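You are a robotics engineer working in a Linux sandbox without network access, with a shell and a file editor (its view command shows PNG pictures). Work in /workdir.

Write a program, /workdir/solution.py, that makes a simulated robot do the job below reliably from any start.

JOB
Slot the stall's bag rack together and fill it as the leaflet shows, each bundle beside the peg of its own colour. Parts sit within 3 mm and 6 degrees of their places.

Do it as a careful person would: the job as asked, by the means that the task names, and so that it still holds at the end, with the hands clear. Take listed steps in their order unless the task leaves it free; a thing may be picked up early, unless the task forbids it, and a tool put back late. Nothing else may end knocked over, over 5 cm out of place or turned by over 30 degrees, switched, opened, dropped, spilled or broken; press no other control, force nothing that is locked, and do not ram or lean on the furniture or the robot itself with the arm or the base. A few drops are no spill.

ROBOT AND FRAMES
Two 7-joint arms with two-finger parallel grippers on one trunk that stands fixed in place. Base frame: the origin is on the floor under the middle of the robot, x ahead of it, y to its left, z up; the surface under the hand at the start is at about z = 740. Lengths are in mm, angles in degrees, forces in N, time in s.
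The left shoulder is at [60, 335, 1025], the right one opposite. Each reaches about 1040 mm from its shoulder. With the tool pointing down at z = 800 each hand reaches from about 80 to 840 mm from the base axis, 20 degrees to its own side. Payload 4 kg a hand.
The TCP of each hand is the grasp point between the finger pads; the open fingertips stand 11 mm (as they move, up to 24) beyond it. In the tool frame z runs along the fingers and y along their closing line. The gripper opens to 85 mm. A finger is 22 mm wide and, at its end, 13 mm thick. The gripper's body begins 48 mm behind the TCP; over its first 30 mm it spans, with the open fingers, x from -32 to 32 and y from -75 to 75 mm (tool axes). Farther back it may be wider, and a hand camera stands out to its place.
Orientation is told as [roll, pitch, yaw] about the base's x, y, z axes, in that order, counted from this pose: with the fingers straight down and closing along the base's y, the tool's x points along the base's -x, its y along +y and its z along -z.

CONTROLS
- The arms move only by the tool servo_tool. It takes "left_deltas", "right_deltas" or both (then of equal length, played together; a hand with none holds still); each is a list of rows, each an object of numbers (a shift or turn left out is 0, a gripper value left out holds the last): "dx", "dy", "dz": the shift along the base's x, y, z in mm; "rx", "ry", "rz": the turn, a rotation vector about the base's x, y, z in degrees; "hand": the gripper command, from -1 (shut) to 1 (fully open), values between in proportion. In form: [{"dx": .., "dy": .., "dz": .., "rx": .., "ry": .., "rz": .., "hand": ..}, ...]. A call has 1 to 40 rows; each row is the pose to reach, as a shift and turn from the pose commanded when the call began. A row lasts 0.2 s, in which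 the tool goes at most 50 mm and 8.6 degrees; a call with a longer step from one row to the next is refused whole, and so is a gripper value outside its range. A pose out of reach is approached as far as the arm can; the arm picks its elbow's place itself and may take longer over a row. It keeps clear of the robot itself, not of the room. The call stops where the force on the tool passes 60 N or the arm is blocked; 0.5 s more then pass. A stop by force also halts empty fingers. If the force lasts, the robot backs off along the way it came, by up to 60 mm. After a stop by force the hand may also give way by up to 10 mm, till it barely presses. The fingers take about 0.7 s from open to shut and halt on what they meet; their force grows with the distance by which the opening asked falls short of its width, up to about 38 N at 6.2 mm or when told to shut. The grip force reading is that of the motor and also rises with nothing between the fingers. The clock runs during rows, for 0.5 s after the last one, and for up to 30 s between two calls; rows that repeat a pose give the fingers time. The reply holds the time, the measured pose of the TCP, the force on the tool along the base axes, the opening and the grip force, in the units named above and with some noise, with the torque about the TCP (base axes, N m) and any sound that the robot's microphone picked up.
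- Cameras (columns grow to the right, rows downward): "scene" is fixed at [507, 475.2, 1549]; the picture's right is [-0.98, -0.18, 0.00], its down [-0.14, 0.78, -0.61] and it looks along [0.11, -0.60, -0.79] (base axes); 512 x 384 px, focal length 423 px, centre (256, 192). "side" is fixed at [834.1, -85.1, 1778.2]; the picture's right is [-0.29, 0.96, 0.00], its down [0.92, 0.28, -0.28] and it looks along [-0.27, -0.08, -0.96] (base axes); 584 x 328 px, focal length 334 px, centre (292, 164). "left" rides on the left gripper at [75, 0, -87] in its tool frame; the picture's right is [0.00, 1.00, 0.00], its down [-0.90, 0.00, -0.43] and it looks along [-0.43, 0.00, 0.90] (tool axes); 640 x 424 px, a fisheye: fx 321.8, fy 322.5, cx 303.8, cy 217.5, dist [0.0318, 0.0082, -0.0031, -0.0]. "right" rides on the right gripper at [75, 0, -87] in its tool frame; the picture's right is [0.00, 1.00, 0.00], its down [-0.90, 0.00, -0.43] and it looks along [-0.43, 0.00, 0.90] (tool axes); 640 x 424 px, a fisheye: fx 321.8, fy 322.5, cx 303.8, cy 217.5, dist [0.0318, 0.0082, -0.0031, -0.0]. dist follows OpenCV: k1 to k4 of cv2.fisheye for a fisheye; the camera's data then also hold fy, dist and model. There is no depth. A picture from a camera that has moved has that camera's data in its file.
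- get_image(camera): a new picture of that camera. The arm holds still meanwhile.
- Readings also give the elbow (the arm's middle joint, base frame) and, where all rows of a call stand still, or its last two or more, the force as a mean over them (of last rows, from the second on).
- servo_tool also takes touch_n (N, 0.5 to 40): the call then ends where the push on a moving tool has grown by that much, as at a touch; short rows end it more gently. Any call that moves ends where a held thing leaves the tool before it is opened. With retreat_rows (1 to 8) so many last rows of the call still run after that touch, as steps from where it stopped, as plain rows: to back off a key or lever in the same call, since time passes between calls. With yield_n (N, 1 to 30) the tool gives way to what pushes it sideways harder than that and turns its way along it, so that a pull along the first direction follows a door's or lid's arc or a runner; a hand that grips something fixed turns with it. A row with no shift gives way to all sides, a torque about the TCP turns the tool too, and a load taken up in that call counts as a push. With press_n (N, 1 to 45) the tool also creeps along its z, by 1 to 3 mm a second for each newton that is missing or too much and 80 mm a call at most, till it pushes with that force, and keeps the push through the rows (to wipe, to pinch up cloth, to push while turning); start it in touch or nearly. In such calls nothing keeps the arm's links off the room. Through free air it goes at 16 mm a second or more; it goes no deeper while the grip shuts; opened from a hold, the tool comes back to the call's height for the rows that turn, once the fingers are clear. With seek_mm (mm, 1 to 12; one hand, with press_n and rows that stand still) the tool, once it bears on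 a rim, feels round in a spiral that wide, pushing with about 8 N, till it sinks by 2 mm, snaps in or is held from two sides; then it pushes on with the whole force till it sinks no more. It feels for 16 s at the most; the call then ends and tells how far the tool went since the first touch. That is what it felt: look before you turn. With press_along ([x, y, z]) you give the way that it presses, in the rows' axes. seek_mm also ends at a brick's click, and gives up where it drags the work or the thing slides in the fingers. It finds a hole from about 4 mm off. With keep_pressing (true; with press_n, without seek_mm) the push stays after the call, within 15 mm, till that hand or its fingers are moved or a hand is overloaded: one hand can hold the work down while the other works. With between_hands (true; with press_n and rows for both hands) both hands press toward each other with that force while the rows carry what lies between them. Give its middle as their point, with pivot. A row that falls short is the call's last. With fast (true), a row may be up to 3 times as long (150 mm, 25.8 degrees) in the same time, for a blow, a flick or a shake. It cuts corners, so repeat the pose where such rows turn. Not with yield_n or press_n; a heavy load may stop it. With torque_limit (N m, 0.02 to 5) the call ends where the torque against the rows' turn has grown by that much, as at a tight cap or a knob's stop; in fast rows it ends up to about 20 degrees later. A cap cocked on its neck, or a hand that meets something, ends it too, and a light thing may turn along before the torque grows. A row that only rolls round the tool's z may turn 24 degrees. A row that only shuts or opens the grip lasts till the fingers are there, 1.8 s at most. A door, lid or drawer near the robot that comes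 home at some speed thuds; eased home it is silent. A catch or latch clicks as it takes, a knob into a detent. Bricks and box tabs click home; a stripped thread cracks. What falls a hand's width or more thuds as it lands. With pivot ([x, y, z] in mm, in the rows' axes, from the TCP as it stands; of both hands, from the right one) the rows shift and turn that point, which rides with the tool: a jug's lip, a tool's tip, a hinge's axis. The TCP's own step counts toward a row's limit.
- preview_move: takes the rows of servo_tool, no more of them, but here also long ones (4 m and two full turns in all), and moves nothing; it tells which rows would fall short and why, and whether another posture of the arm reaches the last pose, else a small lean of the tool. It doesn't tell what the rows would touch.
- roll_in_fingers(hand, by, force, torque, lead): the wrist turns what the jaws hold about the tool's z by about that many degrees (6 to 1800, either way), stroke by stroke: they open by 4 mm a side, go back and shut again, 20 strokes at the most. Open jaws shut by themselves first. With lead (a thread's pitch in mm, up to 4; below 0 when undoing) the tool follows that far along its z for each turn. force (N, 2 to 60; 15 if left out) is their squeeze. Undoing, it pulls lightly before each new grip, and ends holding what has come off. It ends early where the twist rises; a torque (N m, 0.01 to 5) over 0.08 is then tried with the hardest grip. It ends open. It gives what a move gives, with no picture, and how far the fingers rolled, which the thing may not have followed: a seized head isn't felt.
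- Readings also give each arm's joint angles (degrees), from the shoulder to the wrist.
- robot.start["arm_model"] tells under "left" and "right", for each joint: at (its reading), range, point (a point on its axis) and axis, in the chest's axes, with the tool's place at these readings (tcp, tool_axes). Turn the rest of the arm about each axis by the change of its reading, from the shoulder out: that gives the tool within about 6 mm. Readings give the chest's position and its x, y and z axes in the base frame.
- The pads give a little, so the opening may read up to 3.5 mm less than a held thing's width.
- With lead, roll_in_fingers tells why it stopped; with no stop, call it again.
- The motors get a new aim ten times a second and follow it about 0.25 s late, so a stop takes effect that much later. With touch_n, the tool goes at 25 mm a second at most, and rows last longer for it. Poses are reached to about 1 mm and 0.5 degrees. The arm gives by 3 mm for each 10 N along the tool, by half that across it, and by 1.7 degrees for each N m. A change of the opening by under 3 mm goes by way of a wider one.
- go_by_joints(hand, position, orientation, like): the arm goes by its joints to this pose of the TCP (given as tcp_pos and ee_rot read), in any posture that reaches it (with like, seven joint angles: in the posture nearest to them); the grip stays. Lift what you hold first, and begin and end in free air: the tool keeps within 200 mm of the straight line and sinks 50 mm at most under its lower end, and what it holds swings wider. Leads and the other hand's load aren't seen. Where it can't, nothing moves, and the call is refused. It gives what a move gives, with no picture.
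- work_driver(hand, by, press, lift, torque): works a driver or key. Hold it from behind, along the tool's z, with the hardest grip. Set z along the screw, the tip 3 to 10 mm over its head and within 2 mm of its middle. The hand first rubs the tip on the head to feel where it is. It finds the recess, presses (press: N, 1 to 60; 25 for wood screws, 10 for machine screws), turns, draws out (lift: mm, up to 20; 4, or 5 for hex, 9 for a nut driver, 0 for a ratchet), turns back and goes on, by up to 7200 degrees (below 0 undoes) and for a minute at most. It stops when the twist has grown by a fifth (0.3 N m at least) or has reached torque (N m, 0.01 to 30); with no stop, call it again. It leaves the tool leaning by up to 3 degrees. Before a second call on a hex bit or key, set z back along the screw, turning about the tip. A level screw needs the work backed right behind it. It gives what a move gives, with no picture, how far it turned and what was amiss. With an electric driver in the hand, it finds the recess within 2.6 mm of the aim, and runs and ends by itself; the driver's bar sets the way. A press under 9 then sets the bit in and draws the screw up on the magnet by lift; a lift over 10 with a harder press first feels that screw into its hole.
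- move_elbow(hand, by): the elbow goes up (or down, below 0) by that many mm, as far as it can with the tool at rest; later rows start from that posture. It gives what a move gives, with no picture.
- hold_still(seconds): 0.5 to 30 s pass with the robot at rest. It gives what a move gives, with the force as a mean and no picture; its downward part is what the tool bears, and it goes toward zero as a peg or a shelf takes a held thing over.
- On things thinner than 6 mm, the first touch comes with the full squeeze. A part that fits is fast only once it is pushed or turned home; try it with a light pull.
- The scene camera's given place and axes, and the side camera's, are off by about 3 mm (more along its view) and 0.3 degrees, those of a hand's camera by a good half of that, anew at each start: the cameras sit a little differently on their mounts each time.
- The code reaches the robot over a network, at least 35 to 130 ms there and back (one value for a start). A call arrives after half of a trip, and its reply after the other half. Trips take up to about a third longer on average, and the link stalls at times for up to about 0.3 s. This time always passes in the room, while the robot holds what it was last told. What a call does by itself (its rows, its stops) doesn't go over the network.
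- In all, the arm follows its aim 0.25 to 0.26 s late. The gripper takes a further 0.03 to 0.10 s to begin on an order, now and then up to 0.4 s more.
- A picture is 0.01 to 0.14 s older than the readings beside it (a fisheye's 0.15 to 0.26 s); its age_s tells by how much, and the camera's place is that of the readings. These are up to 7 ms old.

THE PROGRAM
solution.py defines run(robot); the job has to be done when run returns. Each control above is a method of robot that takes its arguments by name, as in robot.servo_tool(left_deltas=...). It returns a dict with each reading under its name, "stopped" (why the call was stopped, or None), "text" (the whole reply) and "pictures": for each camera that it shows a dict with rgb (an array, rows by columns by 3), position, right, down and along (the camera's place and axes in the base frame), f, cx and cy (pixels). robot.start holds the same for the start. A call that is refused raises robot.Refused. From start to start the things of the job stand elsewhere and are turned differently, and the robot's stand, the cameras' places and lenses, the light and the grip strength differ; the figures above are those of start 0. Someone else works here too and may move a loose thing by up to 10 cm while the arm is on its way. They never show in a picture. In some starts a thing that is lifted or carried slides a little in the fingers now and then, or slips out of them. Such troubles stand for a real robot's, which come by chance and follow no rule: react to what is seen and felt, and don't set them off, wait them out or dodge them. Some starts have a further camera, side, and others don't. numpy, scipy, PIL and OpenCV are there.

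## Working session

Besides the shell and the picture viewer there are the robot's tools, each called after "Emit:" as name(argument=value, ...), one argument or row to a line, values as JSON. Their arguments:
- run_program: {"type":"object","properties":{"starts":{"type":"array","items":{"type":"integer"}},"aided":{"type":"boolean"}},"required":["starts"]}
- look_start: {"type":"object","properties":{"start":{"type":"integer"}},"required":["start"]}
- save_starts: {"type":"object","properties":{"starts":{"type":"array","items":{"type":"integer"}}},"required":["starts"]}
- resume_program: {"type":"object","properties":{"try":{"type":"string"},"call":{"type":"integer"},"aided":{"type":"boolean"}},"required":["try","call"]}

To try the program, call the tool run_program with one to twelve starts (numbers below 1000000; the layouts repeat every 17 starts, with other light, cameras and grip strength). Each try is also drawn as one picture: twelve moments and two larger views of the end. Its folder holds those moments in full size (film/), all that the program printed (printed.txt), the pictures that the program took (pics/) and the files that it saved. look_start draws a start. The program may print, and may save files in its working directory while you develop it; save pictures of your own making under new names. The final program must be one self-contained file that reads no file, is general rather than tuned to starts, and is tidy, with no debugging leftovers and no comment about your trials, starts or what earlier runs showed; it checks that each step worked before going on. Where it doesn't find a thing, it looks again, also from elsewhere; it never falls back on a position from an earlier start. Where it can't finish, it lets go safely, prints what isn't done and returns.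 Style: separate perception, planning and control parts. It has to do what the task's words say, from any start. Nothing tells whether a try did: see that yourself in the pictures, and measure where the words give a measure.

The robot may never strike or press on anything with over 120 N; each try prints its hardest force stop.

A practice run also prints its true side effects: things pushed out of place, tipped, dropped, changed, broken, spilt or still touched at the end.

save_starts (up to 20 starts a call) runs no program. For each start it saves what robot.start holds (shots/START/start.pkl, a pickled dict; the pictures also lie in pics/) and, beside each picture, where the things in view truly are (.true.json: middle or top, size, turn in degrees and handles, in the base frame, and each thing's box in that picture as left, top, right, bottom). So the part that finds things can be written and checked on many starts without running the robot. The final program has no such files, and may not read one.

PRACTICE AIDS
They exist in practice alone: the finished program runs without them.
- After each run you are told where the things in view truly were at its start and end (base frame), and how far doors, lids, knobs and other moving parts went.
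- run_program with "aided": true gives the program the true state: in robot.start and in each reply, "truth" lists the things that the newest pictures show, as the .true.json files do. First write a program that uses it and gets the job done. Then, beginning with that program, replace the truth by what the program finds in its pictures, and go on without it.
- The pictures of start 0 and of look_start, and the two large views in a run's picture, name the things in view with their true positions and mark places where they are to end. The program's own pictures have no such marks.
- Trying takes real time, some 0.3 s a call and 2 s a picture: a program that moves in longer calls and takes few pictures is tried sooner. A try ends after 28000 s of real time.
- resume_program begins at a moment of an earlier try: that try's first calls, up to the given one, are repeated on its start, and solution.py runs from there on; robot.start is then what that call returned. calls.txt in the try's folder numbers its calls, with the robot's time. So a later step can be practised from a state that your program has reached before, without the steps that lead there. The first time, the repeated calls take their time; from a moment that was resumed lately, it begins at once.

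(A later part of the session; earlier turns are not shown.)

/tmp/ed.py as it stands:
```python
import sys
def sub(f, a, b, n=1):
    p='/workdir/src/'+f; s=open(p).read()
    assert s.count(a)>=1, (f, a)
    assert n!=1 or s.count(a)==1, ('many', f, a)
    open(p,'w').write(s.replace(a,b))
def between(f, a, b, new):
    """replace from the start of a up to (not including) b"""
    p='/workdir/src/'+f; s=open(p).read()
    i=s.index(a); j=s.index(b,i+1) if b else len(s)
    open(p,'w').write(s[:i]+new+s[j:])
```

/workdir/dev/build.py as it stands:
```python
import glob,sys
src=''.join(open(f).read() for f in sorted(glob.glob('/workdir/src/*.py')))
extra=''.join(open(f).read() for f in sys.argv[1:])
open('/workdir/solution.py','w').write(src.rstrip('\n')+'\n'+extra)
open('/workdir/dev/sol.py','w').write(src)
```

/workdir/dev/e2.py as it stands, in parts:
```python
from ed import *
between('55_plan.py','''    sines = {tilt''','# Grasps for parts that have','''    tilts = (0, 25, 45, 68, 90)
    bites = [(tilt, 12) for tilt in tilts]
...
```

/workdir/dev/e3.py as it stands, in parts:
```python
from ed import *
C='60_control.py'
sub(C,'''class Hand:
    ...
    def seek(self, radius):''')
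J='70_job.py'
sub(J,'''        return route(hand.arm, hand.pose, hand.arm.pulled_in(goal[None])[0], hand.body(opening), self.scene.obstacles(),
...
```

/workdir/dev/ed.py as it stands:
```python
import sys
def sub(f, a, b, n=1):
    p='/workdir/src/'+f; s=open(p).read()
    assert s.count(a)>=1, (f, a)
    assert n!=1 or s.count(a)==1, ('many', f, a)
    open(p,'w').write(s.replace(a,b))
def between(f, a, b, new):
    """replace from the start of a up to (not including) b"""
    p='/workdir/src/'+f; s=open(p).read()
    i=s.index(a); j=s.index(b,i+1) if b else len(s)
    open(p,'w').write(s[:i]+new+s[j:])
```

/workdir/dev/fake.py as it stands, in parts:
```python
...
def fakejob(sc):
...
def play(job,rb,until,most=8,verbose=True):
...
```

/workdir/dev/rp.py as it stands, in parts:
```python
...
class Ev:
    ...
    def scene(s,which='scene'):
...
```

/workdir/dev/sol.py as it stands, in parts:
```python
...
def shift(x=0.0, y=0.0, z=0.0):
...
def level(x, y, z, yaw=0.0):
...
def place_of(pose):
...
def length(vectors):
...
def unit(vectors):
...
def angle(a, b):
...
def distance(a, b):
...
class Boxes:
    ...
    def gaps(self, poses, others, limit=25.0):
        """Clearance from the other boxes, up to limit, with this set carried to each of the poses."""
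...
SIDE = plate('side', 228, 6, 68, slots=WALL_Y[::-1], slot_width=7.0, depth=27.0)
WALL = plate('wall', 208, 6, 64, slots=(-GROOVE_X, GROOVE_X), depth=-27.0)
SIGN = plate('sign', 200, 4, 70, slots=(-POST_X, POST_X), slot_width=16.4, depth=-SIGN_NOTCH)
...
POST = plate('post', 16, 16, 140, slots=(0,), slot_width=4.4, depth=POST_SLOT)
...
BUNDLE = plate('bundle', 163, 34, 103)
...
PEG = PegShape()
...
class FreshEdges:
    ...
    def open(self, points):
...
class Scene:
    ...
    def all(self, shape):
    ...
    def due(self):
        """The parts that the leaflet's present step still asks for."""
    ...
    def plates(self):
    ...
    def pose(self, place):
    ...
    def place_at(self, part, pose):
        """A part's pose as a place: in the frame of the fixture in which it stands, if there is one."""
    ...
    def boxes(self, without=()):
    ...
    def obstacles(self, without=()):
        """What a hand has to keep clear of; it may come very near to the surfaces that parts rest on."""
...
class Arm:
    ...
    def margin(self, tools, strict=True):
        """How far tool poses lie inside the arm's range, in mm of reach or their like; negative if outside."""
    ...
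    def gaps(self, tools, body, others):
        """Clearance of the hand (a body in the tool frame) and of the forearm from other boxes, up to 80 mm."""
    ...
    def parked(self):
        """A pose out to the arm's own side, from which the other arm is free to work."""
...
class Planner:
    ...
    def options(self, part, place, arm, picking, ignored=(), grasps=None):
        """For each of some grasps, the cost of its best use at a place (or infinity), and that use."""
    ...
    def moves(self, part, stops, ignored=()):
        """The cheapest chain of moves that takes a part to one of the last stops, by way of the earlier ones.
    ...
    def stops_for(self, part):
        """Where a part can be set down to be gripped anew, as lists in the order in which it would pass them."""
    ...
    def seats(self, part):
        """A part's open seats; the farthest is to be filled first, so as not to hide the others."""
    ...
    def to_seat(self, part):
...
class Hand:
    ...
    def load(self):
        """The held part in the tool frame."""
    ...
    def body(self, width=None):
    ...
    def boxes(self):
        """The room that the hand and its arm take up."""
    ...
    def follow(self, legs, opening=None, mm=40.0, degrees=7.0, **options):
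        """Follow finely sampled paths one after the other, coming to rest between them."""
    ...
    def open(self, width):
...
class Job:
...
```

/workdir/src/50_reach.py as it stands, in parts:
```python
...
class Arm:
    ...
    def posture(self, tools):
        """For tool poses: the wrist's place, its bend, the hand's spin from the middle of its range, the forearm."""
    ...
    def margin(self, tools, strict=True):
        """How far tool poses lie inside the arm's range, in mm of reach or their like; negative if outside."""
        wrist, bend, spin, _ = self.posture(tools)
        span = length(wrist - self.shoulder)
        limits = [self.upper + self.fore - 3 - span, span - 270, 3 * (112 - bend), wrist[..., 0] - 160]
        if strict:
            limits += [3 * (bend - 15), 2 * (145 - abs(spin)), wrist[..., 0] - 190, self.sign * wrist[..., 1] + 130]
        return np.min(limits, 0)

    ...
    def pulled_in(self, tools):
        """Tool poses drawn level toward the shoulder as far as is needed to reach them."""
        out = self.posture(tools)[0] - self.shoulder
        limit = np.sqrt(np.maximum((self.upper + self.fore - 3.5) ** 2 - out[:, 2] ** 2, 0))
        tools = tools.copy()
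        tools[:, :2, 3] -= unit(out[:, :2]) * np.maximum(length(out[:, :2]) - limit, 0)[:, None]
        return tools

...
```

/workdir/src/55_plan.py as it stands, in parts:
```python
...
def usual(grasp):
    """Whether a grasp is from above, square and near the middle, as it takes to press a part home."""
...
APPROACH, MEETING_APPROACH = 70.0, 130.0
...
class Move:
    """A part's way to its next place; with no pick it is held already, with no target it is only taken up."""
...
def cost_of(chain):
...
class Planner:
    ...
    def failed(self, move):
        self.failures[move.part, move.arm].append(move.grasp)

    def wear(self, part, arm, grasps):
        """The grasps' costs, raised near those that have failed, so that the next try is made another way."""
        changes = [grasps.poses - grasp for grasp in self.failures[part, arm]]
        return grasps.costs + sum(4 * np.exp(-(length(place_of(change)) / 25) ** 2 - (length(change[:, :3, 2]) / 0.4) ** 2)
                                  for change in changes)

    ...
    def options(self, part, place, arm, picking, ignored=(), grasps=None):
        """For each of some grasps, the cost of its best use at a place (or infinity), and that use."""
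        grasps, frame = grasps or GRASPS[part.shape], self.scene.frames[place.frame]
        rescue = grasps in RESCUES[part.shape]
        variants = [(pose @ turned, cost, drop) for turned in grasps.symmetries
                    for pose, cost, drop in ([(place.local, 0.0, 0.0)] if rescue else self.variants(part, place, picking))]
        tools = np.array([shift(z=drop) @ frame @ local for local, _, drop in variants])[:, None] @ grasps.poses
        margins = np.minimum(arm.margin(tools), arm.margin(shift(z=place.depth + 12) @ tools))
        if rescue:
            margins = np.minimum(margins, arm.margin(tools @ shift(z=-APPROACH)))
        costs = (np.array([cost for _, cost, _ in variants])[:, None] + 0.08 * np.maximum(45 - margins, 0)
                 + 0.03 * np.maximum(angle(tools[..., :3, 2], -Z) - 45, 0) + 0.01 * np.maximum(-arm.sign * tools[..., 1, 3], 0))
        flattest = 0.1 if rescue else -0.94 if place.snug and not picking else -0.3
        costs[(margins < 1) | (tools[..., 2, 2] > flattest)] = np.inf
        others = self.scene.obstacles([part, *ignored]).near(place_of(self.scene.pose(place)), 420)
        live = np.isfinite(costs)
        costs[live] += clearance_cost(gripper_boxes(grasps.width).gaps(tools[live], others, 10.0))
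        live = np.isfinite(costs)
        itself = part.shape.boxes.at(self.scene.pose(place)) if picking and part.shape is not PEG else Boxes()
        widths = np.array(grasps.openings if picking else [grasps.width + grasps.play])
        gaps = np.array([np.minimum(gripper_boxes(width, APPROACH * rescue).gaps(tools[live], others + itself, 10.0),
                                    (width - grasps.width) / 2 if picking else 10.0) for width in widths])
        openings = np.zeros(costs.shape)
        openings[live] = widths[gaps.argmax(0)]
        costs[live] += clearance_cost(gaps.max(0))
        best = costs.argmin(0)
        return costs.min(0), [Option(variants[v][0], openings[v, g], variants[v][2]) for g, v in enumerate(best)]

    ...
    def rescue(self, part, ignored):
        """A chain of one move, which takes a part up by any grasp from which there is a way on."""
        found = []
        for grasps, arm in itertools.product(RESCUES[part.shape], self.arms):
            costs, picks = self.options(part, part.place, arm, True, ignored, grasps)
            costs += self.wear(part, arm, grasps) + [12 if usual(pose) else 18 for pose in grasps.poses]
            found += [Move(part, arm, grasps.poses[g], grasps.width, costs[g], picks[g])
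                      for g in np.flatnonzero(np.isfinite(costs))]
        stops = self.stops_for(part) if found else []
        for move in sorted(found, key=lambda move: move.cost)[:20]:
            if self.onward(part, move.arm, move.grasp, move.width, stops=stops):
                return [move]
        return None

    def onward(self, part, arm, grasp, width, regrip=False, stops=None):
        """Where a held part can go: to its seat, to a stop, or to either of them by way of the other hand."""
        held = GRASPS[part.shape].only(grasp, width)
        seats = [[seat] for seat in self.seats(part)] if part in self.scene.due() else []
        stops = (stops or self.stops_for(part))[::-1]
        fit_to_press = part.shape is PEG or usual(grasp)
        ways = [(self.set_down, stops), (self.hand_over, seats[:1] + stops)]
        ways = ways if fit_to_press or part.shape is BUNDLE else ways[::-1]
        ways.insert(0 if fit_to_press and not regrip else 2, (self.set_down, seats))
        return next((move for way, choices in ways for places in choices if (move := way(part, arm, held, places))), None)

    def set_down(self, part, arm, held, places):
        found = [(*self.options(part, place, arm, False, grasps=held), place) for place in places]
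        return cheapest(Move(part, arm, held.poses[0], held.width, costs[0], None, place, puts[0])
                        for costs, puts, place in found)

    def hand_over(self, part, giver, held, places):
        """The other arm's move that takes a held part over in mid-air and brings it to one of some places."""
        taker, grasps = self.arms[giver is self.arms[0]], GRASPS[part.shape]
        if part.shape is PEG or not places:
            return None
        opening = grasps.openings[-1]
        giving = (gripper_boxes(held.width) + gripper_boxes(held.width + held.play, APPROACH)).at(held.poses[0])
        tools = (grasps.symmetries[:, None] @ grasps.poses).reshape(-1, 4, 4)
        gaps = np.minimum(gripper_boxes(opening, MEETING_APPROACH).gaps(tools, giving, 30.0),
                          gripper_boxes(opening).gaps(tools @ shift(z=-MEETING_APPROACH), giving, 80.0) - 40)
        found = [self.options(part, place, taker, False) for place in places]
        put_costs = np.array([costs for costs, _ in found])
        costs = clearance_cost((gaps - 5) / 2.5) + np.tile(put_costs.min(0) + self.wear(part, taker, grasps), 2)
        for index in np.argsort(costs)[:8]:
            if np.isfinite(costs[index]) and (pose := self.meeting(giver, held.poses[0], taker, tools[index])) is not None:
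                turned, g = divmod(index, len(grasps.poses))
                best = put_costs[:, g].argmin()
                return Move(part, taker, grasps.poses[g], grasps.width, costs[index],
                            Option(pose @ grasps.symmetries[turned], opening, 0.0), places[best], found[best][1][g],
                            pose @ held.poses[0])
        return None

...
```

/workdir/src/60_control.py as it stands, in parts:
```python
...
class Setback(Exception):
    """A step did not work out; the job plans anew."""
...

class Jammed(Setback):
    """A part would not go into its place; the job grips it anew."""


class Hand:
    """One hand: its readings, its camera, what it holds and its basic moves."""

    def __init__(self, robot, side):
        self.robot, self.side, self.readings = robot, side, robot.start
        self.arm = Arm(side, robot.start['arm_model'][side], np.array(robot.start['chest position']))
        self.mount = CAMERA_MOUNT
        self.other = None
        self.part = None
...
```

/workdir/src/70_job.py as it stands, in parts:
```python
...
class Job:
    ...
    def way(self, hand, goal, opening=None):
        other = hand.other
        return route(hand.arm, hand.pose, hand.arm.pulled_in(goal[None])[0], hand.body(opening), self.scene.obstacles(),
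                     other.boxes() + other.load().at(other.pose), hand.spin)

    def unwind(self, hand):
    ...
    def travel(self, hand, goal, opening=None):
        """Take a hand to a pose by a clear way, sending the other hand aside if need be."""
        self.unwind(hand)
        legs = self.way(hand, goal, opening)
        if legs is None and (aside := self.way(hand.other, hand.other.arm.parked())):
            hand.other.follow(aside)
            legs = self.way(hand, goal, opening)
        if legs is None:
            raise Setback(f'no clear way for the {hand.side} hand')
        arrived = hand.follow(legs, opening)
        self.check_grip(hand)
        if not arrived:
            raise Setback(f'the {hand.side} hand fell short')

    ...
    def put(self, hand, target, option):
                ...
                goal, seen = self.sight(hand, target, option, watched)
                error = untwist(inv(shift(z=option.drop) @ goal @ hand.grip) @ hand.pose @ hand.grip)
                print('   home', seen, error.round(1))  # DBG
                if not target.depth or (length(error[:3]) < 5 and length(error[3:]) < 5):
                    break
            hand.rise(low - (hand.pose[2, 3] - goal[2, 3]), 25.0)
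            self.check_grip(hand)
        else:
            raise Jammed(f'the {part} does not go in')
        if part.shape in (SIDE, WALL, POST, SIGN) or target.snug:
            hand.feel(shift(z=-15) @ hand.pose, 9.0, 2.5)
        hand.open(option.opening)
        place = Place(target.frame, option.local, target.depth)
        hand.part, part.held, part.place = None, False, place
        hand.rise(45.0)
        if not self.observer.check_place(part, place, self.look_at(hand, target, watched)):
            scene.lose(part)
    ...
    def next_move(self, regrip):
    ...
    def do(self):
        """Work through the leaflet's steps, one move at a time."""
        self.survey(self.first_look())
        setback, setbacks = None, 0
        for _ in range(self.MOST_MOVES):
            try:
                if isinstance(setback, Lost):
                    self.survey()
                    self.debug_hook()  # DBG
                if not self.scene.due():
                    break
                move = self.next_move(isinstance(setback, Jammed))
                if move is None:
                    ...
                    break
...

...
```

```bash
cd /workdir/dev; cat > e4.py <<'E'
from ed import *
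sub('50_reach.py','''        wrist, bend, spin, _ = self.posture(tools)
        span = length(wrist - self.shoulder)
''','''        wrist, bend, spin, forearm = self.posture(tools)
        span = length(wrist - self.shoulder)
''')
sub('50_reach.py','''            limits += [3 * (bend - 15), 2 * (145 - abs(spin)), wrist[..., 0] - 190, self.sign * wrist[..., 1] + 130]
''','''            roll = angle(np.cross(Z, wrist - self.shoulder), np.cross(forearm, tools[..., :3, 2]))
            limits += [3 * (bend - 15), 2 * (145 - abs(spin)), 2 * (90 - roll), wrist[..., 0] - 190,
                       self.sign * wrist[..., 1] + 130]
''')
E
PYTHONPATH=. python3 e4.py; cd ..; python3 dev/build.py; cd dev; cat > r4.py <<'E'
from fake import *
def layscene(s):
    L=pickle.load(open(f'lay{s}.pkl','rb')); sc=Scene()
    sc.frames.update(rack=L['rack'],bar=L['bar'],leaflet=L['leaf'])
    P=np.array([place_of(p) for n,p in L['PL']]); sc.frames['stand']=level((P[:,0].max()+P[:,0].min())/2,np.median(P[:,1]),740,90)
    for n,shp in {'side':SIDE,'wall':WALL,'sign':SIGN}.items():
        for part,p in zip(sc.all(shp),[p for k,p in L['PL'] if k==n]): part.place=sc.place_at(part,p)
    for part,p in zip(sc.all(POST),L['posts']): part.place=sc.place_at(part,p)
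    for part in sc.all(PEG): part.place=sc.place_at(part,L['pegs'][part.colour])
    for part in sc.all(BUNDLE): part.place=sc.place_at(part,L['B'][part.colour])
    sc.table=L['table']; return sc
if __name__=='__main__':
  for s in eval(sys.argv[1]):
    sc=layscene(s); job,rb=fakejob(sc); t0=time.time(); aw=[str(p) for p in sc.parts if p.place.awry]
    ok,out=play(job,rb,lambda:not sc.due(),45)
    print(s,ok,len(out),'t',round(rb.t),'cpu',round(time.time()-t0),aw); 
    for o in out:
        if 'rack' not in o and '> bar' not in o: print('     ',o[:140])
E
export OMP_NUM_THREADS=1; (python3 r4.py "range(0,17,2)" > /tmp/a.txt 2>&1 &); python3 r4.py "range(1,17,2)"; sleep 15; cat /tmp/a.txt
```

```text
1 True 22 t 774 cpu 18 []
      purple bundle right w34 c3 pad[40  0 32] z[ 0.  0. -1.] y[0. 1. 0.] lean 0 o54 -> table[ 760. -380.  792.]
3 True 18 t 624 cpu 15 []
5 True 18 t 606 cpu 15 []
7 True 22 t 793 cpu 26 []
      red bundle right w34 c8 pad[ 0  0 38] z[ 0.  0. -1.] y[0. 1. 0.] lean 0 o46 -> table[ 700. -480.  792.]
9 True 20 t 694 cpu 15 []
      green bundle right w34 c24 pad[ 0 -1 32] z[ 0.  -0.4 -0.9] y[ 0.   0.9 -0.4] lean 21 o68
      green bundle right w34 c0 pad[ 0 -1 32] z[ 0.  -0.4 -0.9] y[ 0.   0.9 -0.4] -> table[ 740. -290.  792.]
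11 True 21 t 741 cpu 16 []
13 True 18 t 621 cpu 22 []
15 True 20 t 697 cpu 16 []
      green bundle right w34 c24 pad[ 1  0 32] z[ 0.4 -0.2 -0.9] y[-0.  -1.   0.2] lean 28 o68
      green bundle right w34 c2 pad[ 1  0 32] z[ 0.4 -0.2 -0.9] y[ 0.  -1.   0.2] -> table[ 770. -340.  792.]
```

```bash
sleep 10; cat /tmp/a.txt; cd /workdir/dev; OMP_NUM_THREADS=1 python3 fake.py "[1,4,5,9,12]" | cut -c1-170
```

```text
0 True 18 t 677 cpu 16 []
2 True 18 t 606 cpu 15 []
4 True 29 t 994 cpu 23 []
      red bundle right w34 c1 pad[ 0  0 32] z[ 0.  0. -1.] y[0. 1. 0.] lean 0 o46 -> table[ 730. -410.  792.]
      orange bundle left w34 c0 pad[ 0  0 32] z[ 0.  0. -1.] y[0. 1. 0.] lean 0 o68 -> table[580. 470. 792.]
      green bundle right w34 c26 pad[ 0 -1 32] z[ 0.  -0.4 -0.9] y[ 0.   0.9 -0.4] lean 21 o68
      green bundle right w34 c0 pad[ 0 -1 32] z[ 0.  -0.4 -0.9] y[ 0.   0.9 -0.4] -> table[ 580. -240.  792.]
6 False 85 t 417 cpu 17 []
      side left w6 c19 pad[ 0  0 22] z[ 0.  0. -1.] y[0. 1. 0.] lean 0 o24
        SETBACK no clear way for the right hand
        SETBACK no clear way for the right hand
        SETBACK no clear way for the right hand
        SETBACK no clear way for the right hand
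        SETBACK no clear way for the right hand
        SETBACK no clear way for the right hand
        SETBACK no clear way for the right hand
        SETBACK no clear way for the right hand
        SETBACK no clear way for the right hand
        SETBACK no clear way for the right hand
        SETBACK no clear way for the right hand
        SETBACK no clear way for the right hand
        SETBACK no clear way for the right hand
        SETBACK no clear way for the right hand
        SETBACK no clear way for the right hand
        SETBACK no clear way for the right hand
        SETBACK no clear way for the right hand
        SETBACK no clear way for the right hand
        SETBACK no clear way for the right hand
        SETBACK no clear way for the right hand
        SETBACK no clear way for the right hand
        SETBACK no clear way for the right hand
        SETBACK no clear way for the right hand
        SETBACK no clear way for the right hand
        SETBACK no clear way for the right hand
        SETBACK no clear way for the right hand
        SETBACK no clear way for the right hand
        SETBACK no clear way for the right hand
        SETBACK no clear way for the right hand
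        SETBACK no clear way for the right hand
        SETBACK no clear way for the right hand
        SETBACK no clear way for the right hand
        SETBACK no clear way for the right hand
        SETBACK no clear way for the right hand
        SETBACK no clear way for the right hand
        SETBACK no clear way for the right hand
        SETBACK no clear way for the right hand
        SETBACK no clear way for the right hand
        SETBACK no clear way for the right hand
        SETBACK no clear way for the right hand
8 True 18 t 630 cpu 15 []
10 True 26 t 949 cpu 25 []
      red bundle left w34 c0 pad[ 0  0 32] z[ 0.  0. -1.] y[0. 1. 0.] lean 0 o68 -> table[520. 470. 792.]
12 True 26 t 840 cpu 19 []
        SETBACK no clear way for the right hand
14 True 24 t 827 cpu 20 []
16 True 25 t 860 cpu 22 []
      red bundle right w34 c6 pad[ 0  0 38] z[ 0.  0. -1.] y[0. 1. 0.] lean 0 o54 -> table[ 610. -480.  792.]
      orange bundle right w34 c0 pad[ 0  0 32] z[ 0.  0. -1.] y[0. 1. 0.] lean 0 o68 -> table[ 500. -410.  792.]
1 True t 143 cpu 3
    side right w68 c27 pad[-20   0   0] z[ 0. -1.  0.] y[ 0. -0. -1.] lean 0 o84
    side left w6 c10 pad[-24   0  26] z[ 0.  0. -1.] y[0. 1. 0.] OFFER [ 451.  -27. 1008.] z[ 0.4  0.2 -0.9] take z[-0.3 -0.9 -0.3] -> stand[   0. -100.  
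    side right w6 c9 pad[-24   0  23] z[ 0.  0. -1.] y[0. 1. 0.] lean 0 o30 -> rack[88.  0. 20.]
    side left w6 c8 pad[-24   0  26] z[ 0.  0. -1.] y[0. 1. 0.] lean 0 o30 -> rack[-88.   0.  20.]
4 True t 54 cpu 1
    wall left w6 c24 pad[92  0 18] z[-1.  0. -0.] y[0. 1. 0.] lean 69 o24
    wall right w6 c5 pad[-22   0   6] z[ 0.  0. -1.] y[0. 1. 0.] OFFER [ 523.   53. 1036.] z[-0.1 -0.8 -0.6] take z[-0.1  0.6 -0.8] -> rack[ 0.  0. 32.]
5 True t 127 cpu 3
    wall left w6 c24 pad[-92   0  18] z[ 1. -0. -0.] y[-0. -1.  0.] lean 69 o24
    wall right w6 c5 pad[-22   0   6] z[ 0.  0. -1.] y[0. 1. 0.] OFFER [ 596.   33. 1085.] z[ 0.1 -0.8 -0.6] take z[ 0.1  0.6 -0.8] -> rack[ 0.  0. 32.]
    wall left w6 c33 pad[101   0   0] z[-0.6 -0.  -0.8] y[ 0. -1.  0.] lean 56 o16
    wall right w6 c5 pad[-22   0   6] z[ 0.  0. -1.] y[0. 1. 0.] OFFER [ 520.   65. 1011.] z[ 0.  -0.4 -0.9] take z[ 0.   0.2 -1. ] -> rack[  0. -48.  32.
9 True t 73 cpu 1
    sign left w70 c20 pad[-20  -7   0] z[-0. -1. -0.] y[-0. -0.  1.] lean 1 o84
    sign right w4 c4 pad[40  0  9] z[-0.2  0.  -1. ] y[0. 1. 0.] OFFER [ 423.   18. 1038.] z[-0.3 -0.9 -0.4] take z[ 0.4  0.2 -0.9] -> rack[  0. 132. 123.
12 True t 64 cpu 2
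    purple bundle right w34 c23 pad[-62   0 -38] z[1. 0. 0.] y[0. 1. 0.] lean 90 o68
    purple bundle left w34 c0 pad[ 0  0 32] z[ 0.  0. -1.] y[0. 1. 0.] OFFER [ 597.  -32. 1081.] z[ 0.1  0.8 -0.6] take z[ 0.1 -0.6 -0.8] -> rack[  0. -24
```

```bash
cd /workdir/dev; cat > r5.py <<'E'
from r4 import *
sc=layscene(int(sys.argv[1])); job,rb=fakejob(sc)
ow=Job.way
def way(self,hand,goal,opening=None):
    r=ow(self,hand,goal,opening)
    if r is None:
        a=hand.arm; print('  NOWAY',hand.side,place_of(hand.pose).round(),hand.pose[:3,2].round(1),'spin',round(hand.spin),'->',place_of(goal).round(),goal[:3,2].round(1),'gap',hand.body(opening).gaps(np.array([hand.pose,goal]),sc.obstacles()).round(),'other',place_of(hand.other.pose).round(),a.gaps(np.array([hand.pose,goal]),hand.body(opening),hand.other.boxes()).round(),'margin',a.margin(goal).round(),a.margin(goal,False).round())
    return r
Job.way=way
for _ in range(int(sys.argv[2])):
    ok,out=play(job,rb,lambda:not sc.due(),1); print('\n'.join(o[:170] for o in out))
E
OMP_NUM_THREADS=1 python3 r5.py 6 8;OMP_NUM_THREADS=1 python3 r5.py 12 5
```

```text
purple peg right w19 c10 pad[ 2  0 -5] z[-1.  0. -0.] y[0. 1. 0.] lean 0 o32 -> rack[ 0. 30. 10.]
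  NOWAY right [638. -89. 798.] [-0.   0.7 -0.7] spin -55 -> [ 729. -122.  852.] [ 0.5 -0.5 -0.7] gap [12. 25.] other [542.  99. 939.] [80. 16.] margin 74.0 101.0
purple peg right w19 c13 pad[6 0 6] z[-0.7  0.  -0.7] y[0. 1. 0.] lean 45 o32 -> rack[ 60. 132.  10.]
purple peg right w19 c4 pad[0 0 5] z[-0.2  0.  -1. ] y[0. 1. 0.] lean 10 o32 -> bar[26.  0. 10.]
side left w6 c19 pad[ 0  0 22] z[ 0.  0. -1.] y[0. 1. 0.] lean 0 o24
  NOWAY left [742. 177. 932.] [-0.  0. -1.] spin -77 -> [608.  15. 882.] [-0. -0. -1.] gap [25. 25.] other [575.  37. 988.] [ 80. -30.] margin 78.0 78.0
side left w6 c0 pad[ 0  0 22] z[ 0.  0. -1.] y[-0.  1. -0.] -> rack[-88.   0.  20.]
  NOWAY right [ 500. -174.  938.] [ 0.1  0.6 -0.8] spin 22 -> [706. 193. 883.] [ 0.1  0.5 -0.9] gap [25. 25.] other [608.  15. 848.] [ 80. -50.] margin -4.0 -4.0
  NOWAY right [706. 193. 844.] [ 0.1  0.5 -0.9] spin -115 -> [ 590. -162.  885.] [-0.5 -0.  -0.9] gap [11. 25.] other [ 430.  460. 1030.] [80. 80.] margin -8.0 -8.0
  NOWAY right [706. 193. 844.] [ 0.1  0.5 -0.9] spin -115 -> [ 590. -162.  885.] [-0.5 -0.  -0.9] gap [11. 25.] other [ 430.  460. 1030.] [80. 80.] margin -8.0 -8.0
side right w6 c35 pad[25  0 26] z[ 0.5  0.  -0.9] y[0. 1. 0.] lean 30 o30 -> rack[88.  0. 20.]
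  SETBACK no clear way for the right hand
  NOWAY right [706. 193. 844.] [ 0.1  0.5 -0.9] spin -115 -> [ 590. -162.  885.] [-0.5 -0.  -0.9] gap [11. 25.] other [582. 299. 926.] [80. 80.] margin -8.0 -8.0
  NOWAY right [706. 193. 844.] [ 0.1  0.5 -0.9] spin -115 -> [ 590. -162.  885.] [-0.5 -0.  -0.9] gap [11. 25.] other [ 430.  460. 1030.] [80. 80.] margin -8.0 -8.0
side right w6 c3 pad[25  0 26] z[ 0.5  0.  -0.9] y[-0.  1. -0.] -> rack[88.  0. 20.]
  SETBACK no clear way for the right hand
  NOWAY right [706. 193. 844.] [ 0.1  0.5 -0.9] spin -115 -> [ 590. -162.  885.] [-0.5 -0.  -0.9] gap [11. 25.] other [582. 299. 926.] [80. 80.] margin -8.0 -8.0
  NOWAY right [706. 193. 844.] [ 0.1  0.5 -0.9] spin -115 -> [ 590. -162.  885.] [-0.5 -0.  -0.9] gap [11. 25.] other [ 430.  460. 1030.] [80. 80.] margin -8.0 -8.0
side right w6 c3 pad[25  0 26] z[ 0.5  0.  -0.9] y[-0.  1. -0.] -> rack[88.  0. 20.]
  SETBACK no clear way for the right hand
purple peg right w19 c10 pad[2 0 0] z[-1.  0. -0.] y[0. 1. 0.] lean 0 o32 -> rack[  0. -50.  10.]
purple peg right w19 c15 pad[6 0 6] z[-0.7  0.  -0.7] y[0. 1. 0.] lean 45 o32 -> rack[-60. 132.  10.]
  NOWAY right [553. -19. 833.] [-0.4  0.6 -0.7] spin 129 -> [548.  -8. 883.] [ 0. -0. -1.] gap [25. 25.] other [486. 148. 975.] [80. 34.] margin 88.0 127.0
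purple peg right w19 c3 pad[5 0 6] z[ 0.  0. -1.] y[0. 1. 0.] lean 3 o32 -> bar[-26.   0.  10.]
  NOWAY right [ 429. -312.  796.] [-0.  -0.3 -1. ] spin 52 -> [452. -68. 839.] [-0.3 -0.  -1. ] gap [ 8. 25.] other [381. -56. 935.] [74. 10.] margin 137.0 137.0
red peg right w19 c11 pad[-4  0 -4] z[1.  0.  0.3] y[0. 1. 0.] lean 15 o32 -> rack[ 0. 30. 10.]
  NOWAY left [322.  28. 970.] [ 0.3 -0.1 -1. ] spin -95 -> [432. -68. 883.] [ 0.5  0.  -0.9] gap [25. 25.] other [452. -68. 834.] [ 80. -12.] margin 57.0 117.0
red peg left w19 c16 pad[-5  0  5] z[ 0.9  0.  -0.5] y[0. 1. 0.] lean 30 o32 -> rack[ 60. 132.  10.]
```

```bash
cd /workdir/dev; cat > r6.py <<'E'
from r4 import *
sc=layscene(6); job,rb=fakejob(sc); pl=job.planner
for p in sc.plates():
    print(p,p.place.frame,place_of(p.place.local).round(1),round(p.place.depth),[pl.options(p,p.place,a,True)[0].min().round(1) for a in pl.arms])
print(place_of(sc.frames['stand']))
p=sc.parts[0]
for s in pl.seats(p): print([pl.options(p,s,a,False)[0].min().round(1) for a in pl.arms], place_of(sc.pose(s)))
for p in sc.parts[:2]: print([md(sc,m) for m in pl.to_seat(p)], [md(sc,m) for m in pl.moves(p,[*pl.stops_for(p),pl.seats(p)[:1]])])
E
OMP_NUM_THREADS=1 python3 r6.py
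```

```text
side stand [ -0.1 -58.6  39.7] 16 [np.float64(0.2), np.float64(11.9)]
side stand [  0.  -98.8  39.6] 16 [np.float64(3.2), np.float64(inf)]
wall stand [  1.  142.5  37.8] 16 [np.float64(0.2), np.float64(3.4)]
wall stand [ -1.4 102.5  37.9] 16 [np.float64(0.2), np.float64(3.2)]
wall stand [ 0.1 62.2 37.9] 16 [np.float64(0.2), np.float64(3.3)]
wall stand [-0.  22.  37.8] 16 [np.float64(0.2), np.float64(4.8)]
wall stand [ -0.  -18.4  37.7] 16 [np.float64(1.6), np.float64(13.7)]
sign stand [   0.1 -142.5   41. ] 16 [np.float64(8.1), np.float64(inf)]
[652.84 174.56 740.  ]
[np.float64(inf), np.float64(0.0)] [ 608.49 -161.64  782.23]
[np.float64(0.0), np.float64(0.2)] [608.4   15.36 782.23]
['side right w6 c35 pad[25  0 26] z[ 0.5  0.  -0.9] y[0. 1. 0.] lean 30 o30 -> rack[88.  0. 20.]'] ['side right w6 c35 pad[25  0 26] z[ 0.5  0.  -0.9] y[0. 1. 0.] lean 30 o30 -> rack[88.  0. 20.]']
['side left w6 c19 pad[ 0  0 22] z[ 0.  0. -1.] y[0. 1. 0.] lean 0 o24'] ['side left w6 c19 pad[ 0  0 22] z[ 0.  0. -1.] y[0. 1. 0.] lean 0 o24']
```

```bash
cd /workdir/dev; cat > e5.py <<'E'
from ed import *
F='55_plan.py'
sub(F,'''        if rescue:
            margins = np.minimum(margins, arm.margin(tools @ shift(z=-APPROACH)))
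''','''        if rescue:
            margins = np.minimum(margins, arm.margin(tools @ shift(z=-APPROACH)))
        margins[arm.margin(arm.pulled_in(shift(z=place.depth + 80) @ tools), strict=False) < 0] = 0
''')
sub('50_reach.py','''(self.upper + self.fore - 3.5) ** 2 - out[:, 2] ** 2, 0))
        tools = tools.copy()
        tools[:, :2, 3] -= unit(out[:, :2]) * np.maximum(length(out[:, :2]) - limit, 0)[:, None]''','''(self.upper + self.fore - 3.5) ** 2 - out[..., 2] ** 2, 0))
        tools = tools.copy()
        tools[..., :2, 3] -= unit(out[..., :2]) * np.maximum(length(out[..., :2]) - limit, 0)[..., None]''')
sub('70_job.py',"hand.arm.pulled_in(goal[None])[0]","hand.arm.pulled_in(goal)")
sub(F,'''"""A chain of one move, which takes a part up by any grasp from which there is a way on."""''','''"""A chain that takes a part up by any grasp from which there is a way on."""''')
sub(F,"[12 if usual(pose) else 18 for pose in grasps.poses]","[0 if usual(pose) else 6 for pose in grasps.poses]")
sub(F,'''            if self.onward(part, move.arm, move.grasp, move.width, stops=stops):
                return [move]''','''            if onward := self.onward(part, move.arm, move.grasp, move.width, stops=stops):
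                return [move, onward]''')
sub(F,'''                return Move(part, taker, grasps.poses[g], grasps.width, costs[index],''','''                return Move(part, taker, grasps.poses[g], grasps.width, costs[index] + 25,''')
sub(F,"self.failures[move.part, move.arm].append(move.grasp)","self.failures[move.part, move.arm].append(move)")
sub(F,"changes = [grasps.poses - grasp for grasp in self.failures[part, arm]]","changes = [grasps.poses - move.grasp for move in self.failures[part, arm]]")
sub(F,'''        found = [(*self.options(part, place, arm, False, grasps=held), place) for place in places]
''','''        """The best move of a held part to one of some places, but for those where that has failed twice."""
        failed = [move.target for move in self.failures[part, arm] if move.target and not move.pick]
        found = [(*self.options(part, place, arm, False, grasps=held), place) for place in places
                 if sum(distance(place.local, target.local) < 1 for target in failed) < 2]
''')
C='60_control.py'
between(C,'class Jammed','class Hand:','')
sub('70_job.py','raise Jammed(','raise Setback(')
sub('70_job.py','self.next_move(isinstance(setback, Jammed))','self.next_move(regrip=bool(setback) and not isinstance(setback, Lost))')
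E
PYTHONPATH=. python3 e5.py; cd ..; python3 dev/build.py; cd dev; export OMP_NUM_THREADS=1; (python3 r4.py "range(0,17,2)" > /tmp/a.txt 2>&1 &); python3 r4.py "range(1,17,2)" | cut -c1-150; sleep 25; cat /tmp/a.txt | uniq | cut -c1-150
```

```text
1 True 22 t 774 cpu 20 []
      purple bundle right w34 c3 pad[40  0 32] z[ 0.  0. -1.] y[0. 1. 0.] lean 0 o54 -> table[ 760. -380.  792.]
3 True 18 t 624 cpu 17 []
5 True 18 t 606 cpu 14 []
7 True 22 t 793 cpu 28 []
      red bundle right w34 c8 pad[ 0  0 38] z[ 0.  0. -1.] y[0. 1. 0.] lean 0 o46 -> table[ 700. -480.  792.]
9 True 20 t 694 cpu 15 []
      green bundle right w34 c12 pad[ 0 -1 32] z[ 0.  -0.4 -0.9] y[ 0.   0.9 -0.4] lean 21 o68
      green bundle right w34 c0 pad[ 0 -1 32] z[ 0.  -0.4 -0.9] y[ 0.   0.9 -0.4] -> table[ 740. -290.  792.]
11 True 21 t 741 cpu 17 []
13 True 18 t 621 cpu 22 []
15 True 20 t 697 cpu 17 []
      green bundle right w34 c12 pad[ 1  0 32] z[ 0.4 -0.2 -0.9] y[-0.  -1.   0.2] lean 28 o68
      green bundle right w34 c2 pad[ 1  0 32] z[ 0.4 -0.2 -0.9] y[ 0.  -1.   0.2] -> table[ 770. -340.  792.]
0 True 18 t 677 cpu 16 []
2 True 18 t 606 cpu 16 []
4 True 29 t 994 cpu 23 []
      red bundle right w34 c1 pad[ 0  0 32] z[ 0.  0. -1.] y[0. 1. 0.] lean 0 o46 -> table[ 730. -410.  792.]
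      orange bundle left w34 c0 pad[ 0  0 32] z[ 0.  0. -1.] y[0. 1. 0.] lean 0 o68 -> table[580. 470. 792.]
      green bundle right w34 c14 pad[ 0 -1 32] z[ 0.  -0.4 -0.9] y[ 0.   0.9 -0.4] lean 21 o68
      green bundle right w34 c0 pad[ 0 -1 32] z[ 0.  -0.4 -0.9] y[ 0.   0.9 -0.4] -> table[ 580. -240.  792.]
6 False 45 t 645 cpu 11 []
      side left w6 c2 pad[ 0  0 22] z[ 0.  0. -1.] y[0. 1. 0.] lean 0 o24
      side left w6 c7 pad[ 0  0 22] z[ 0.  0. -1.] y[0. 1. 0.] lean 0 o24
      side left w6 c0 pad[ 0  0 22] z[-0.  0. -1.] y[-0.  1. -0.] -> stand[  0. -60.  40.]
      side left w6 c1 pad[ 0  0 22] z[-0.  0. -1.] y[-0. -1.  0.] lean 0 o24
      side left w6 c0 pad[ 0  0 22] z[-0.  0. -1.] y[-0. -1.  0.] -> stand[  0. -60.  40.]
      side left w6 c1 pad[ 0  0 22] z[-0.  0. -1.] y[-0. -1.  0.] lean 0 o24
      side left w6 c0 pad[ 0  0 22] z[-0.  0. -1.] y[-0. -1.  0.] -> stand[  0. -60.  40.]
      side left w6 c1 pad[ 0  0 22] z[-0.  0. -1.] y[-0. -1.  0.] lean 0 o24
      side left w6 c0 pad[ 0  0 22] z[-0.  0. -1.] y[-0. -1.  0.] -> stand[  0. -60.  40.]
      side left w6 c1 pad[ 0  0 22] z[-0.  0. -1.] y[-0. -1.  0.] lean 0 o24
      side left w6 c0 pad[ 0  0 22] z[-0.  0. -1.] y[-0. -1.  0.] -> stand[  0. -60.  40.]
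      side left w6 c1 pad[ 0  0 22] z[-0.  0. -1.] y[-0. -1.  0.] lean 0 o24
      side left w6 c0 pad[ 0  0 22] z[-0.  0. -1.] y[-0. -1.  0.] -> stand[  0. -60.  40.]
      side left w6 c1 pad[ 0  0 22] z[-0.  0. -1.] y[-0. -1.  0.] lean 0 o24
      side left w6 c0 pad[ 0  0 22] z[-0.  0. -1.] y[-0. -1.  0.] -> stand[  0. -60.  40.]
      side left w6 c1 pad[ 0  0 22] z[-0.  0. -1.] y[-0. -1.  0.] lean 0 o24
      side left w6 c0 pad[ 0  0 22] z[-0.  0. -1.] y[-0. -1.  0.] -> stand[  0. -60.  40.]
      side left w6 c1 pad[ 0  0 22] z[-0.  0. -1.] y[-0. -1.  0.] lean 0 o24
      side left w6 c0 pad[ 0  0 22] z[-0.  0. -1.] y[-0. -1.  0.] -> stand[  0. -60.  40.]
      side left w6 c1 pad[ 0  0 22] z[-0.  0. -1.] y[-0. -1.  0.] lean 0 o24
      side left w6 c0 pad[ 0  0 22] z[-0.  0. -1.] y[-0. -1.  0.] -> stand[  0. -60.  40.]
      side left w6 c1 pad[ 0  0 22] z[-0.  0. -1.] y[-0. -1.  0.] lean 0 o24
      side left w6 c0 pad[ 0  0 22] z[-0.  0. -1.] y[-0. -1.  0.] -> stand[  0. -60.  40.]
      side left w6 c1 pad[ 0  0 22] z[-0.  0. -1.] y[-0. -1.  0.] lean 0 o24
      side left w6 c0 pad[ 0  0 22] z[-0.  0. -1.] y[-0. -1.  0.] -> stand[  0. -60.  40.]
      side left w6 c1 pad[ 0  0 22] z[-0.  0. -1.] y[-0. -1.  0.] lean 0 o24
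      side left w6 c0 pad[ 0  0 22] z[-0.  0. -1.] y[-0. -1.  0.] -> stand[  0. -60.  40.]
      side left w6 c1 pad[ 0  0 22] z[-0.  0. -1.] y[-0. -1.  0.] lean 0 o24
      side left w6 c0 pad[ 0  0 22] z[-0.  0. -1.] y[-0. -1.  0.] -> stand[  0. -60.  40.]
      side left w6 c1 pad[ 0  0 22] z[-0.  0. -1.] y[-0. -1.  0.] lean 0 o24
      side left w6 c0 pad[ 0  0 22] z[-0.  0. -1.] y[-0. -1.  0.] -> stand[  0. -60.  40.]
      side left w6 c1 pad[ 0  0 22] z[-0.  0. -1.] y[-0. -1.  0.] lean 0 o24
      side left w6 c0 pad[ 0  0 22] z[-0.  0. -1.] y[-0. -1.  0.] -> stand[  0. -60.  40.]
      side left w6 c1 pad[ 0  0 22] z[-0.  0. -1.] y[-0. -1.  0.] lean 0 o24
      side left w6 c0 pad[ 0  0 22] z[-0.  0. -1.] y[-0. -1.  0.] -> stand[  0. -60.  40.]
      side left w6 c1 pad[ 0  0 22] z[-0.  0. -1.] y[-0. -1.  0.] lean 0 o24
      side left w6 c0 pad[ 0  0 22] z[-0.  0. -1.] y[-0. -1.  0.] -> stand[  0. -60.  40.]
      side left w6 c1 pad[ 0  0 22] z[-0.  0. -1.] y[-0. -1.  0.] lean 0 o24
      side left w6 c0 pad[ 0  0 22] z[-0.  0. -1.] y[-0. -1.  0.] -> stand[  0. -60.  40.]
      side left w6 c1 pad[ 0  0 22] z[-0.  0. -1.] y[-0. -1.  0.] lean 0 o24
      side left w6 c0 pad[ 0  0 22] z[-0.  0. -1.] y[-0. -1.  0.] -> stand[  0. -60.  40.]
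8 True 18 t 630 cpu 15 []
10 True 26 t 949 cpu 26 []
      red bundle left w34 c0 pad[ 0  0 32] z[ 0.  0. -1.] y[0. 1. 0.] lean 0 o68 -> table[520. 470. 792.]
12 True 26 t 840 cpu 20 []
        SETBACK no clear way for the right hand
14 True 24 t 827 cpu 21 []
16 True 25 t 860 cpu 23 []
      red bundle right w34 c6 pad[ 0  0 38] z[ 0.  0. -1.] y[0. 1. 0.] lean 0 o54 -> table[ 610. -480.  792.]
      orange bundle right w34 c0 pad[ 0  0 32] z[ 0.  0. -1.] y[0. 1. 0.] lean 0 o68 -> table[ 500. -410.  792.]
```

```bash
cd /workdir/dev; cat > e6.py <<'E'
from ed import *
F='55_plan.py'
sub(F,"shift(z=place.depth + 80)","shift(z=place.depth + 60)")
between(F,"        fit_to_press = part.shape","    def set_down",'''        to_seat, to_stop = (self.set_down, seats), (self.set_down, stops)
        by_hand = (self.hand_over, seats + stops)
        if regrip or not (part.shape is PEG or usual(grasp)):
            ways = [to_stop, by_hand, to_seat] if regrip or part.shape is BUNDLE else [by_hand, to_stop, to_seat]
        else:
            ways = [to_seat, to_stop, by_hand] if part.shape is BUNDLE else [to_seat, (self.hand_over, seats), to_stop, by_hand]
        return next((move for way, choices in ways for places in choices if (move := way(part, arm, held, places))), None)

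''')
E
PYTHONPATH=. python3 e6.py; cd ..; python3 dev/build.py; cd dev; export OMP_NUM_THREADS=1; python3 r5.py 6 9 | grep -v NOWAY; python3 r5.py 12 12 | grep -B4 -A3 SETB
```

```text
purple peg right w19 c10 pad[ 2  0 -5] z[-1.  0. -0.] y[0. 1. 0.] lean 0 o32 -> rack[ 0. 30. 10.]
purple peg right w19 c13 pad[6 0 6] z[-0.7  0.  -0.7] y[0. 1. 0.] lean 45 o32 -> rack[ 60. 132.  10.]
purple peg right w19 c4 pad[0 0 5] z[-0.2  0.  -1. ] y[0. 1. 0.] lean 10 o32 -> bar[26.  0. 10.]
side left w6 c2 pad[ 0  0 22] z[ 0.  0. -1.] y[0. 1. 0.] lean 0 o24
side left w6 c0 pad[ 0  0 22] z[-0.  0. -1.] y[-0.  1. -0.] -> rack[-88.   0.  20.]
side left w6 c7 pad[ 0  0 22] z[ 0.  0. -1.] y[0. 1. 0.] lean 0 o24
side left w6 c0 pad[ 0  0 22] z[-0.  0. -1.] y[-0.  1. -0.] -> stand[  0. -60.  40.]
side left w6 c1 pad[ 0  0 22] z[-0.  0. -1.] y[-0. -1.  0.] lean 0 o24
side left w6 c0 pad[ 0  0 22] z[-0.  0. -1.] y[-0. -1.  0.] -> stand[  0. -60.  40.]
red peg right w19 c5 pad[0 0 5] z[ 0.2  0.  -1. ] y[0. 1. 0.] lean 10 o32 -> bar[-130.    0.   10.]
  NOWAY right [510. 148. 846.] [-0.   0.2 -1. ] spin -129 -> [ 443. -157.  886.] [-0.2 -0.  -1. ] gap [11. 25.] other [277. -56. 935.] [49. 69.] margin 140.0 151.0
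  NOWAY left [277. -56. 935.] [-0.1 -0.6 -0.8] spin -22 -> [ 430.  460. 1030.] [-0. -0. -1.] gap [25. 25.] other [510. 148. 846.] [56. 80.] margin 119.0 119.0
side right w6 c10 pad[-24   0  26] z[ 0.2  0.  -1. ] y[0. 1. 0.] lean 10 o30 -> rack[88.  0. 20.]
  SETBACK no clear way for the right hand
  NOWAY left [277. -56. 935.] [-0.1 -0.6 -0.8] spin -22 -> [592. 306. 944.] [-0.2 -0.2 -1. ] gap [25. 25.] other [510. 148. 846.] [56. 58.] margin 74.0 74.0
  NOWAY left [277. -56. 935.] [-0.1 -0.6 -0.8] spin -22 -> [366. 232. 944.] [ 0.2 -0.2 -1. ] gap [25. 25.] other [510. 148. 846.] [56. 66.] margin 58.0 58.0
side right w6 c0 pad[-24   0  26] z[ 0.2  0.  -1. ] y[-0.  1. -0.] -> rack[88.  0. 20.]
```

```bash
cd /workdir/dev; cat > e7.py <<'E'
from ed import *
F='55_plan.py'
between(F,"        stops = self.stops_for(part) if found else []","    def onward(",'''        stops, best = self.stops_for(part) if found else [], None
        for move in sorted(found, key=lambda move: move.cost)[:60]:
            if move.cost + 30 > cost_of(best):
                break
            if onward := self.onward(part, move.arm, move.grasp, move.width, stops=stops):
                onward.cost += 50 * (part.shape is not BUNDLE and part in self.scene.due() and onward.target.frame != 'rack')
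                best = min(best, [move, onward], key=cost_of)
        return best

''')
between('70_job.py',"        self.unwind(hand)\n        legs = self.way(hand, goal, opening)","        if legs is None:\n            raise Setback(f'no clear",'''        self.unwind(hand)
        other, legs = hand.other, self.way(hand, goal, opening)
        crossing = hand.arm.sign * (other.pose[1, 3] - goal[1, 3]) < 0
        if (legs is None or crossing and not other.part) and (aside := self.way(other, other.arm.parked())):
            other.follow(aside)
            legs = self.way(hand, goal, opening)
''')
sub('70_job.py',"crossing = hand.arm.sign * (other.pose[1, 3] - goal[1, 3]) < 0","crossing = hand.arm.sign * (goal[1, 3] - other.pose[1, 3]) < 0")
E
PYTHONPATH=. python3 e7.py; cd ..; python3 dev/build.py; cd dev; export OMP_NUM_THREADS=1; python3 r5.py 6 9 | grep -v NOWAY; python3 r5.py 12 25 | grep -B4 -A3 SETB;  python3 fake.py "[1,2,4,5,6,8,9,11,12,16]" | cut -c1-170
```

```text
purple peg right w19 c10 pad[ 2  0 -5] z[-1.  0. -0.] y[0. 1. 0.] lean 0 o32 -> rack[ 0. 30. 10.]
purple peg right w19 c13 pad[6 0 6] z[-0.7  0.  -0.7] y[0. 1. 0.] lean 45 o32 -> rack[ 60. 132.  10.]
purple peg right w19 c4 pad[0 0 5] z[-0.2  0.  -1. ] y[0. 1. 0.] lean 10 o32 -> bar[26.  0. 10.]
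side left w6 c2 pad[ 0  0 22] z[ 0.  0. -1.] y[0. 1. 0.] lean 0 o24
side left w6 c0 pad[ 0  0 22] z[-0.  0. -1.] y[-0.  1. -0.] -> rack[-88.   0.  20.]
side left w6 c10 pad[50  0 31] z[-0.4  0.  -0.9] y[-0. -1.  0.] lean 25 o24
side right w6 c26 pad[-24   0   8] z[ 0.2  0.  -1. ] y[0. 1. 0.] OFFER [ 597.   41. 1011.] z[ 0.2 -0.4 -0.9] take z[ 0.2  0.2 -1. ] -> rack[88.  0. 20.]
wall right w6 c11 pad[-22   0  24] z[ 0.2  0.  -1. ] y[0. 1. 0.] lean 10 o30 -> rack[ 0. 96. 32.]
wall left w6 c7 pad[-22   0   6] z[ 0.2  0.  -1. ] y[0. 1. 0.] lean 10 o30 -> rack[ 0. 48. 32.]
1 True t 54 cpu 14
    side left w68 c16 pad[-38   0   0] z[-0. -1. -0.] y[-0. -0.  1.] lean 0 o84
    side right w6 c26 pad[-24   0   8] z[ 0.2  0.  -1. ] y[0. 1. 0.] OFFER [573.  20. 993.] z[-0.1 -0.7 -0.7] take z[ 0.1  0.7 -0.7] -> rack[88.  0. 20.]
2 True t 38 cpu 1
    wall left w6 c0 pad[ 0  0 20] z[-0.  0. -1.] y[-0. -1.  0.] lean 0 o24
    wall left w6 c4 pad[ 0  0 20] z[-0.  0. -1.] y[-0. -1.  0.] -> rack[ 0. 96. 32.]
4 True t 54 cpu 4
    wall left w6 c12 pad[92  0 18] z[-1.  0. -0.] y[0. 1. 0.] lean 69 o24
    wall right w6 c30 pad[-22   0   6] z[ 0.  0. -1.] y[0. 1. 0.] OFFER [ 523.   53. 1036.] z[-0.1 -0.8 -0.6] take z[-0.1  0.6 -0.8] -> rack[ 0.  0. 32.]
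5 True t 127 cpu 10
    wall left w6 c12 pad[-92   0  18] z[ 1. -0. -0.] y[-0. -1.  0.] lean 69 o24
    wall right w6 c30 pad[-22   0   6] z[ 0.  0. -1.] y[0. 1. 0.] OFFER [ 596.   33. 1085.] z[ 0.1 -0.8 -0.6] take z[ 0.1  0.6 -0.8] -> rack[ 0.  0. 32.]
    wall left w6 c21 pad[101   0   0] z[-0.6 -0.  -0.8] y[ 0. -1.  0.] lean 56 o16
    wall right w6 c30 pad[-22   0   6] z[ 0.  0. -1.] y[0. 1. 0.] OFFER [ 520.   65. 1011.] z[ 0.  -0.4 -0.9] take z[ 0.   0.2 -1. ] -> rack[  0. -48.  32
6 True t 32 cpu 1
    wall left w6 c0 pad[ 0  0 20] z[-0.  0. -1.] y[-0. -1.  0.] lean 0 o24
    wall left w6 c1 pad[ 0  0 20] z[-0.  0. -1.] y[-0. -1.  0.] -> rack[  0. -96.  32.]
8 True t 93 cpu 1
    post right w16 c1 pad[ 2  0 42] z[ 0.7  0.  -0.7] y[0. 1. 0.] lean 46 o36
    post right w16 c1 pad[ 2  0 42] z[ 0.7  0.  -0.7] y[ 0.  1. -0.] -> rack[-60. 132.  56.]
    post right w16 c6 pad[-2  0  8] z[-0.7  0.  -0.7] y[0. 1. 0.] lean 31 o36
    post right w16 c4 pad[-2  0  8] z[-0.7  0.  -0.7] y[-0.  1.  0.] -> rack[ 60. 132.  56.]
9 True t 73 cpu 8
    sign left w70 c8 pad[-20  -7   0] z[-0. -1. -0.] y[-0. -0.  1.] lean 1 o84
    sign right w4 c29 pad[40  0  9] z[-0.2  0.  -1. ] y[0. 1. 0.] OFFER [ 423.   18. 1038.] z[-0.3 -0.9 -0.4] take z[ 0.4  0.2 -0.9] -> rack[  0. 132. 123
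11 True t 68 cpu 2
    green bundle left w34 c9 pad[68  0 32] z[-0.  0. -1.] y[-0. -1.  0.] lean 42 o68
    green bundle left w34 c0 pad[68  0 32] z[ 0.  0. -1.] y[-0. -1. -0.] -> table[410. 470. 792.]
    green bundle left w34 c19 pad[ 0  0 32] z[ 0.  0. -1.] y[0. 1. 0.] lean 0 o54 -> rack[ 0. 24. 52.]
12 True t 64 cpu 2
    purple bundle right w34 c11 pad[-62   0 -38] z[1. 0. 0.] y[0. 1. 0.] lean 90 o68
    purple bundle left w34 c25 pad[ 0  0 32] z[ 0.  0. -1.] y[0. 1. 0.] OFFER [ 597.  -32. 1081.] z[ 0.1  0.8 -0.6] take z[ 0.1 -0.6 -0.8] -> rack[  0. -2
16 True t 63 cpu 1
    red bundle left w34 c13 pad[17  0 32] z[ 0.   0.2 -1. ] y[0.  1.  0.2] lean 23 o46
    red bundle left w34 c0 pad[17  0 32] z[-0.   0.2 -1. ] y[0.  1.  0.2] -> table[570. 470. 792.]
    red bundle left w34 c21 pad[ 0  0 32] z[ 0.  0. -1.] y[0. 1. 0.] lean 0 o54 -> rack[ 0. 72. 52.]
```

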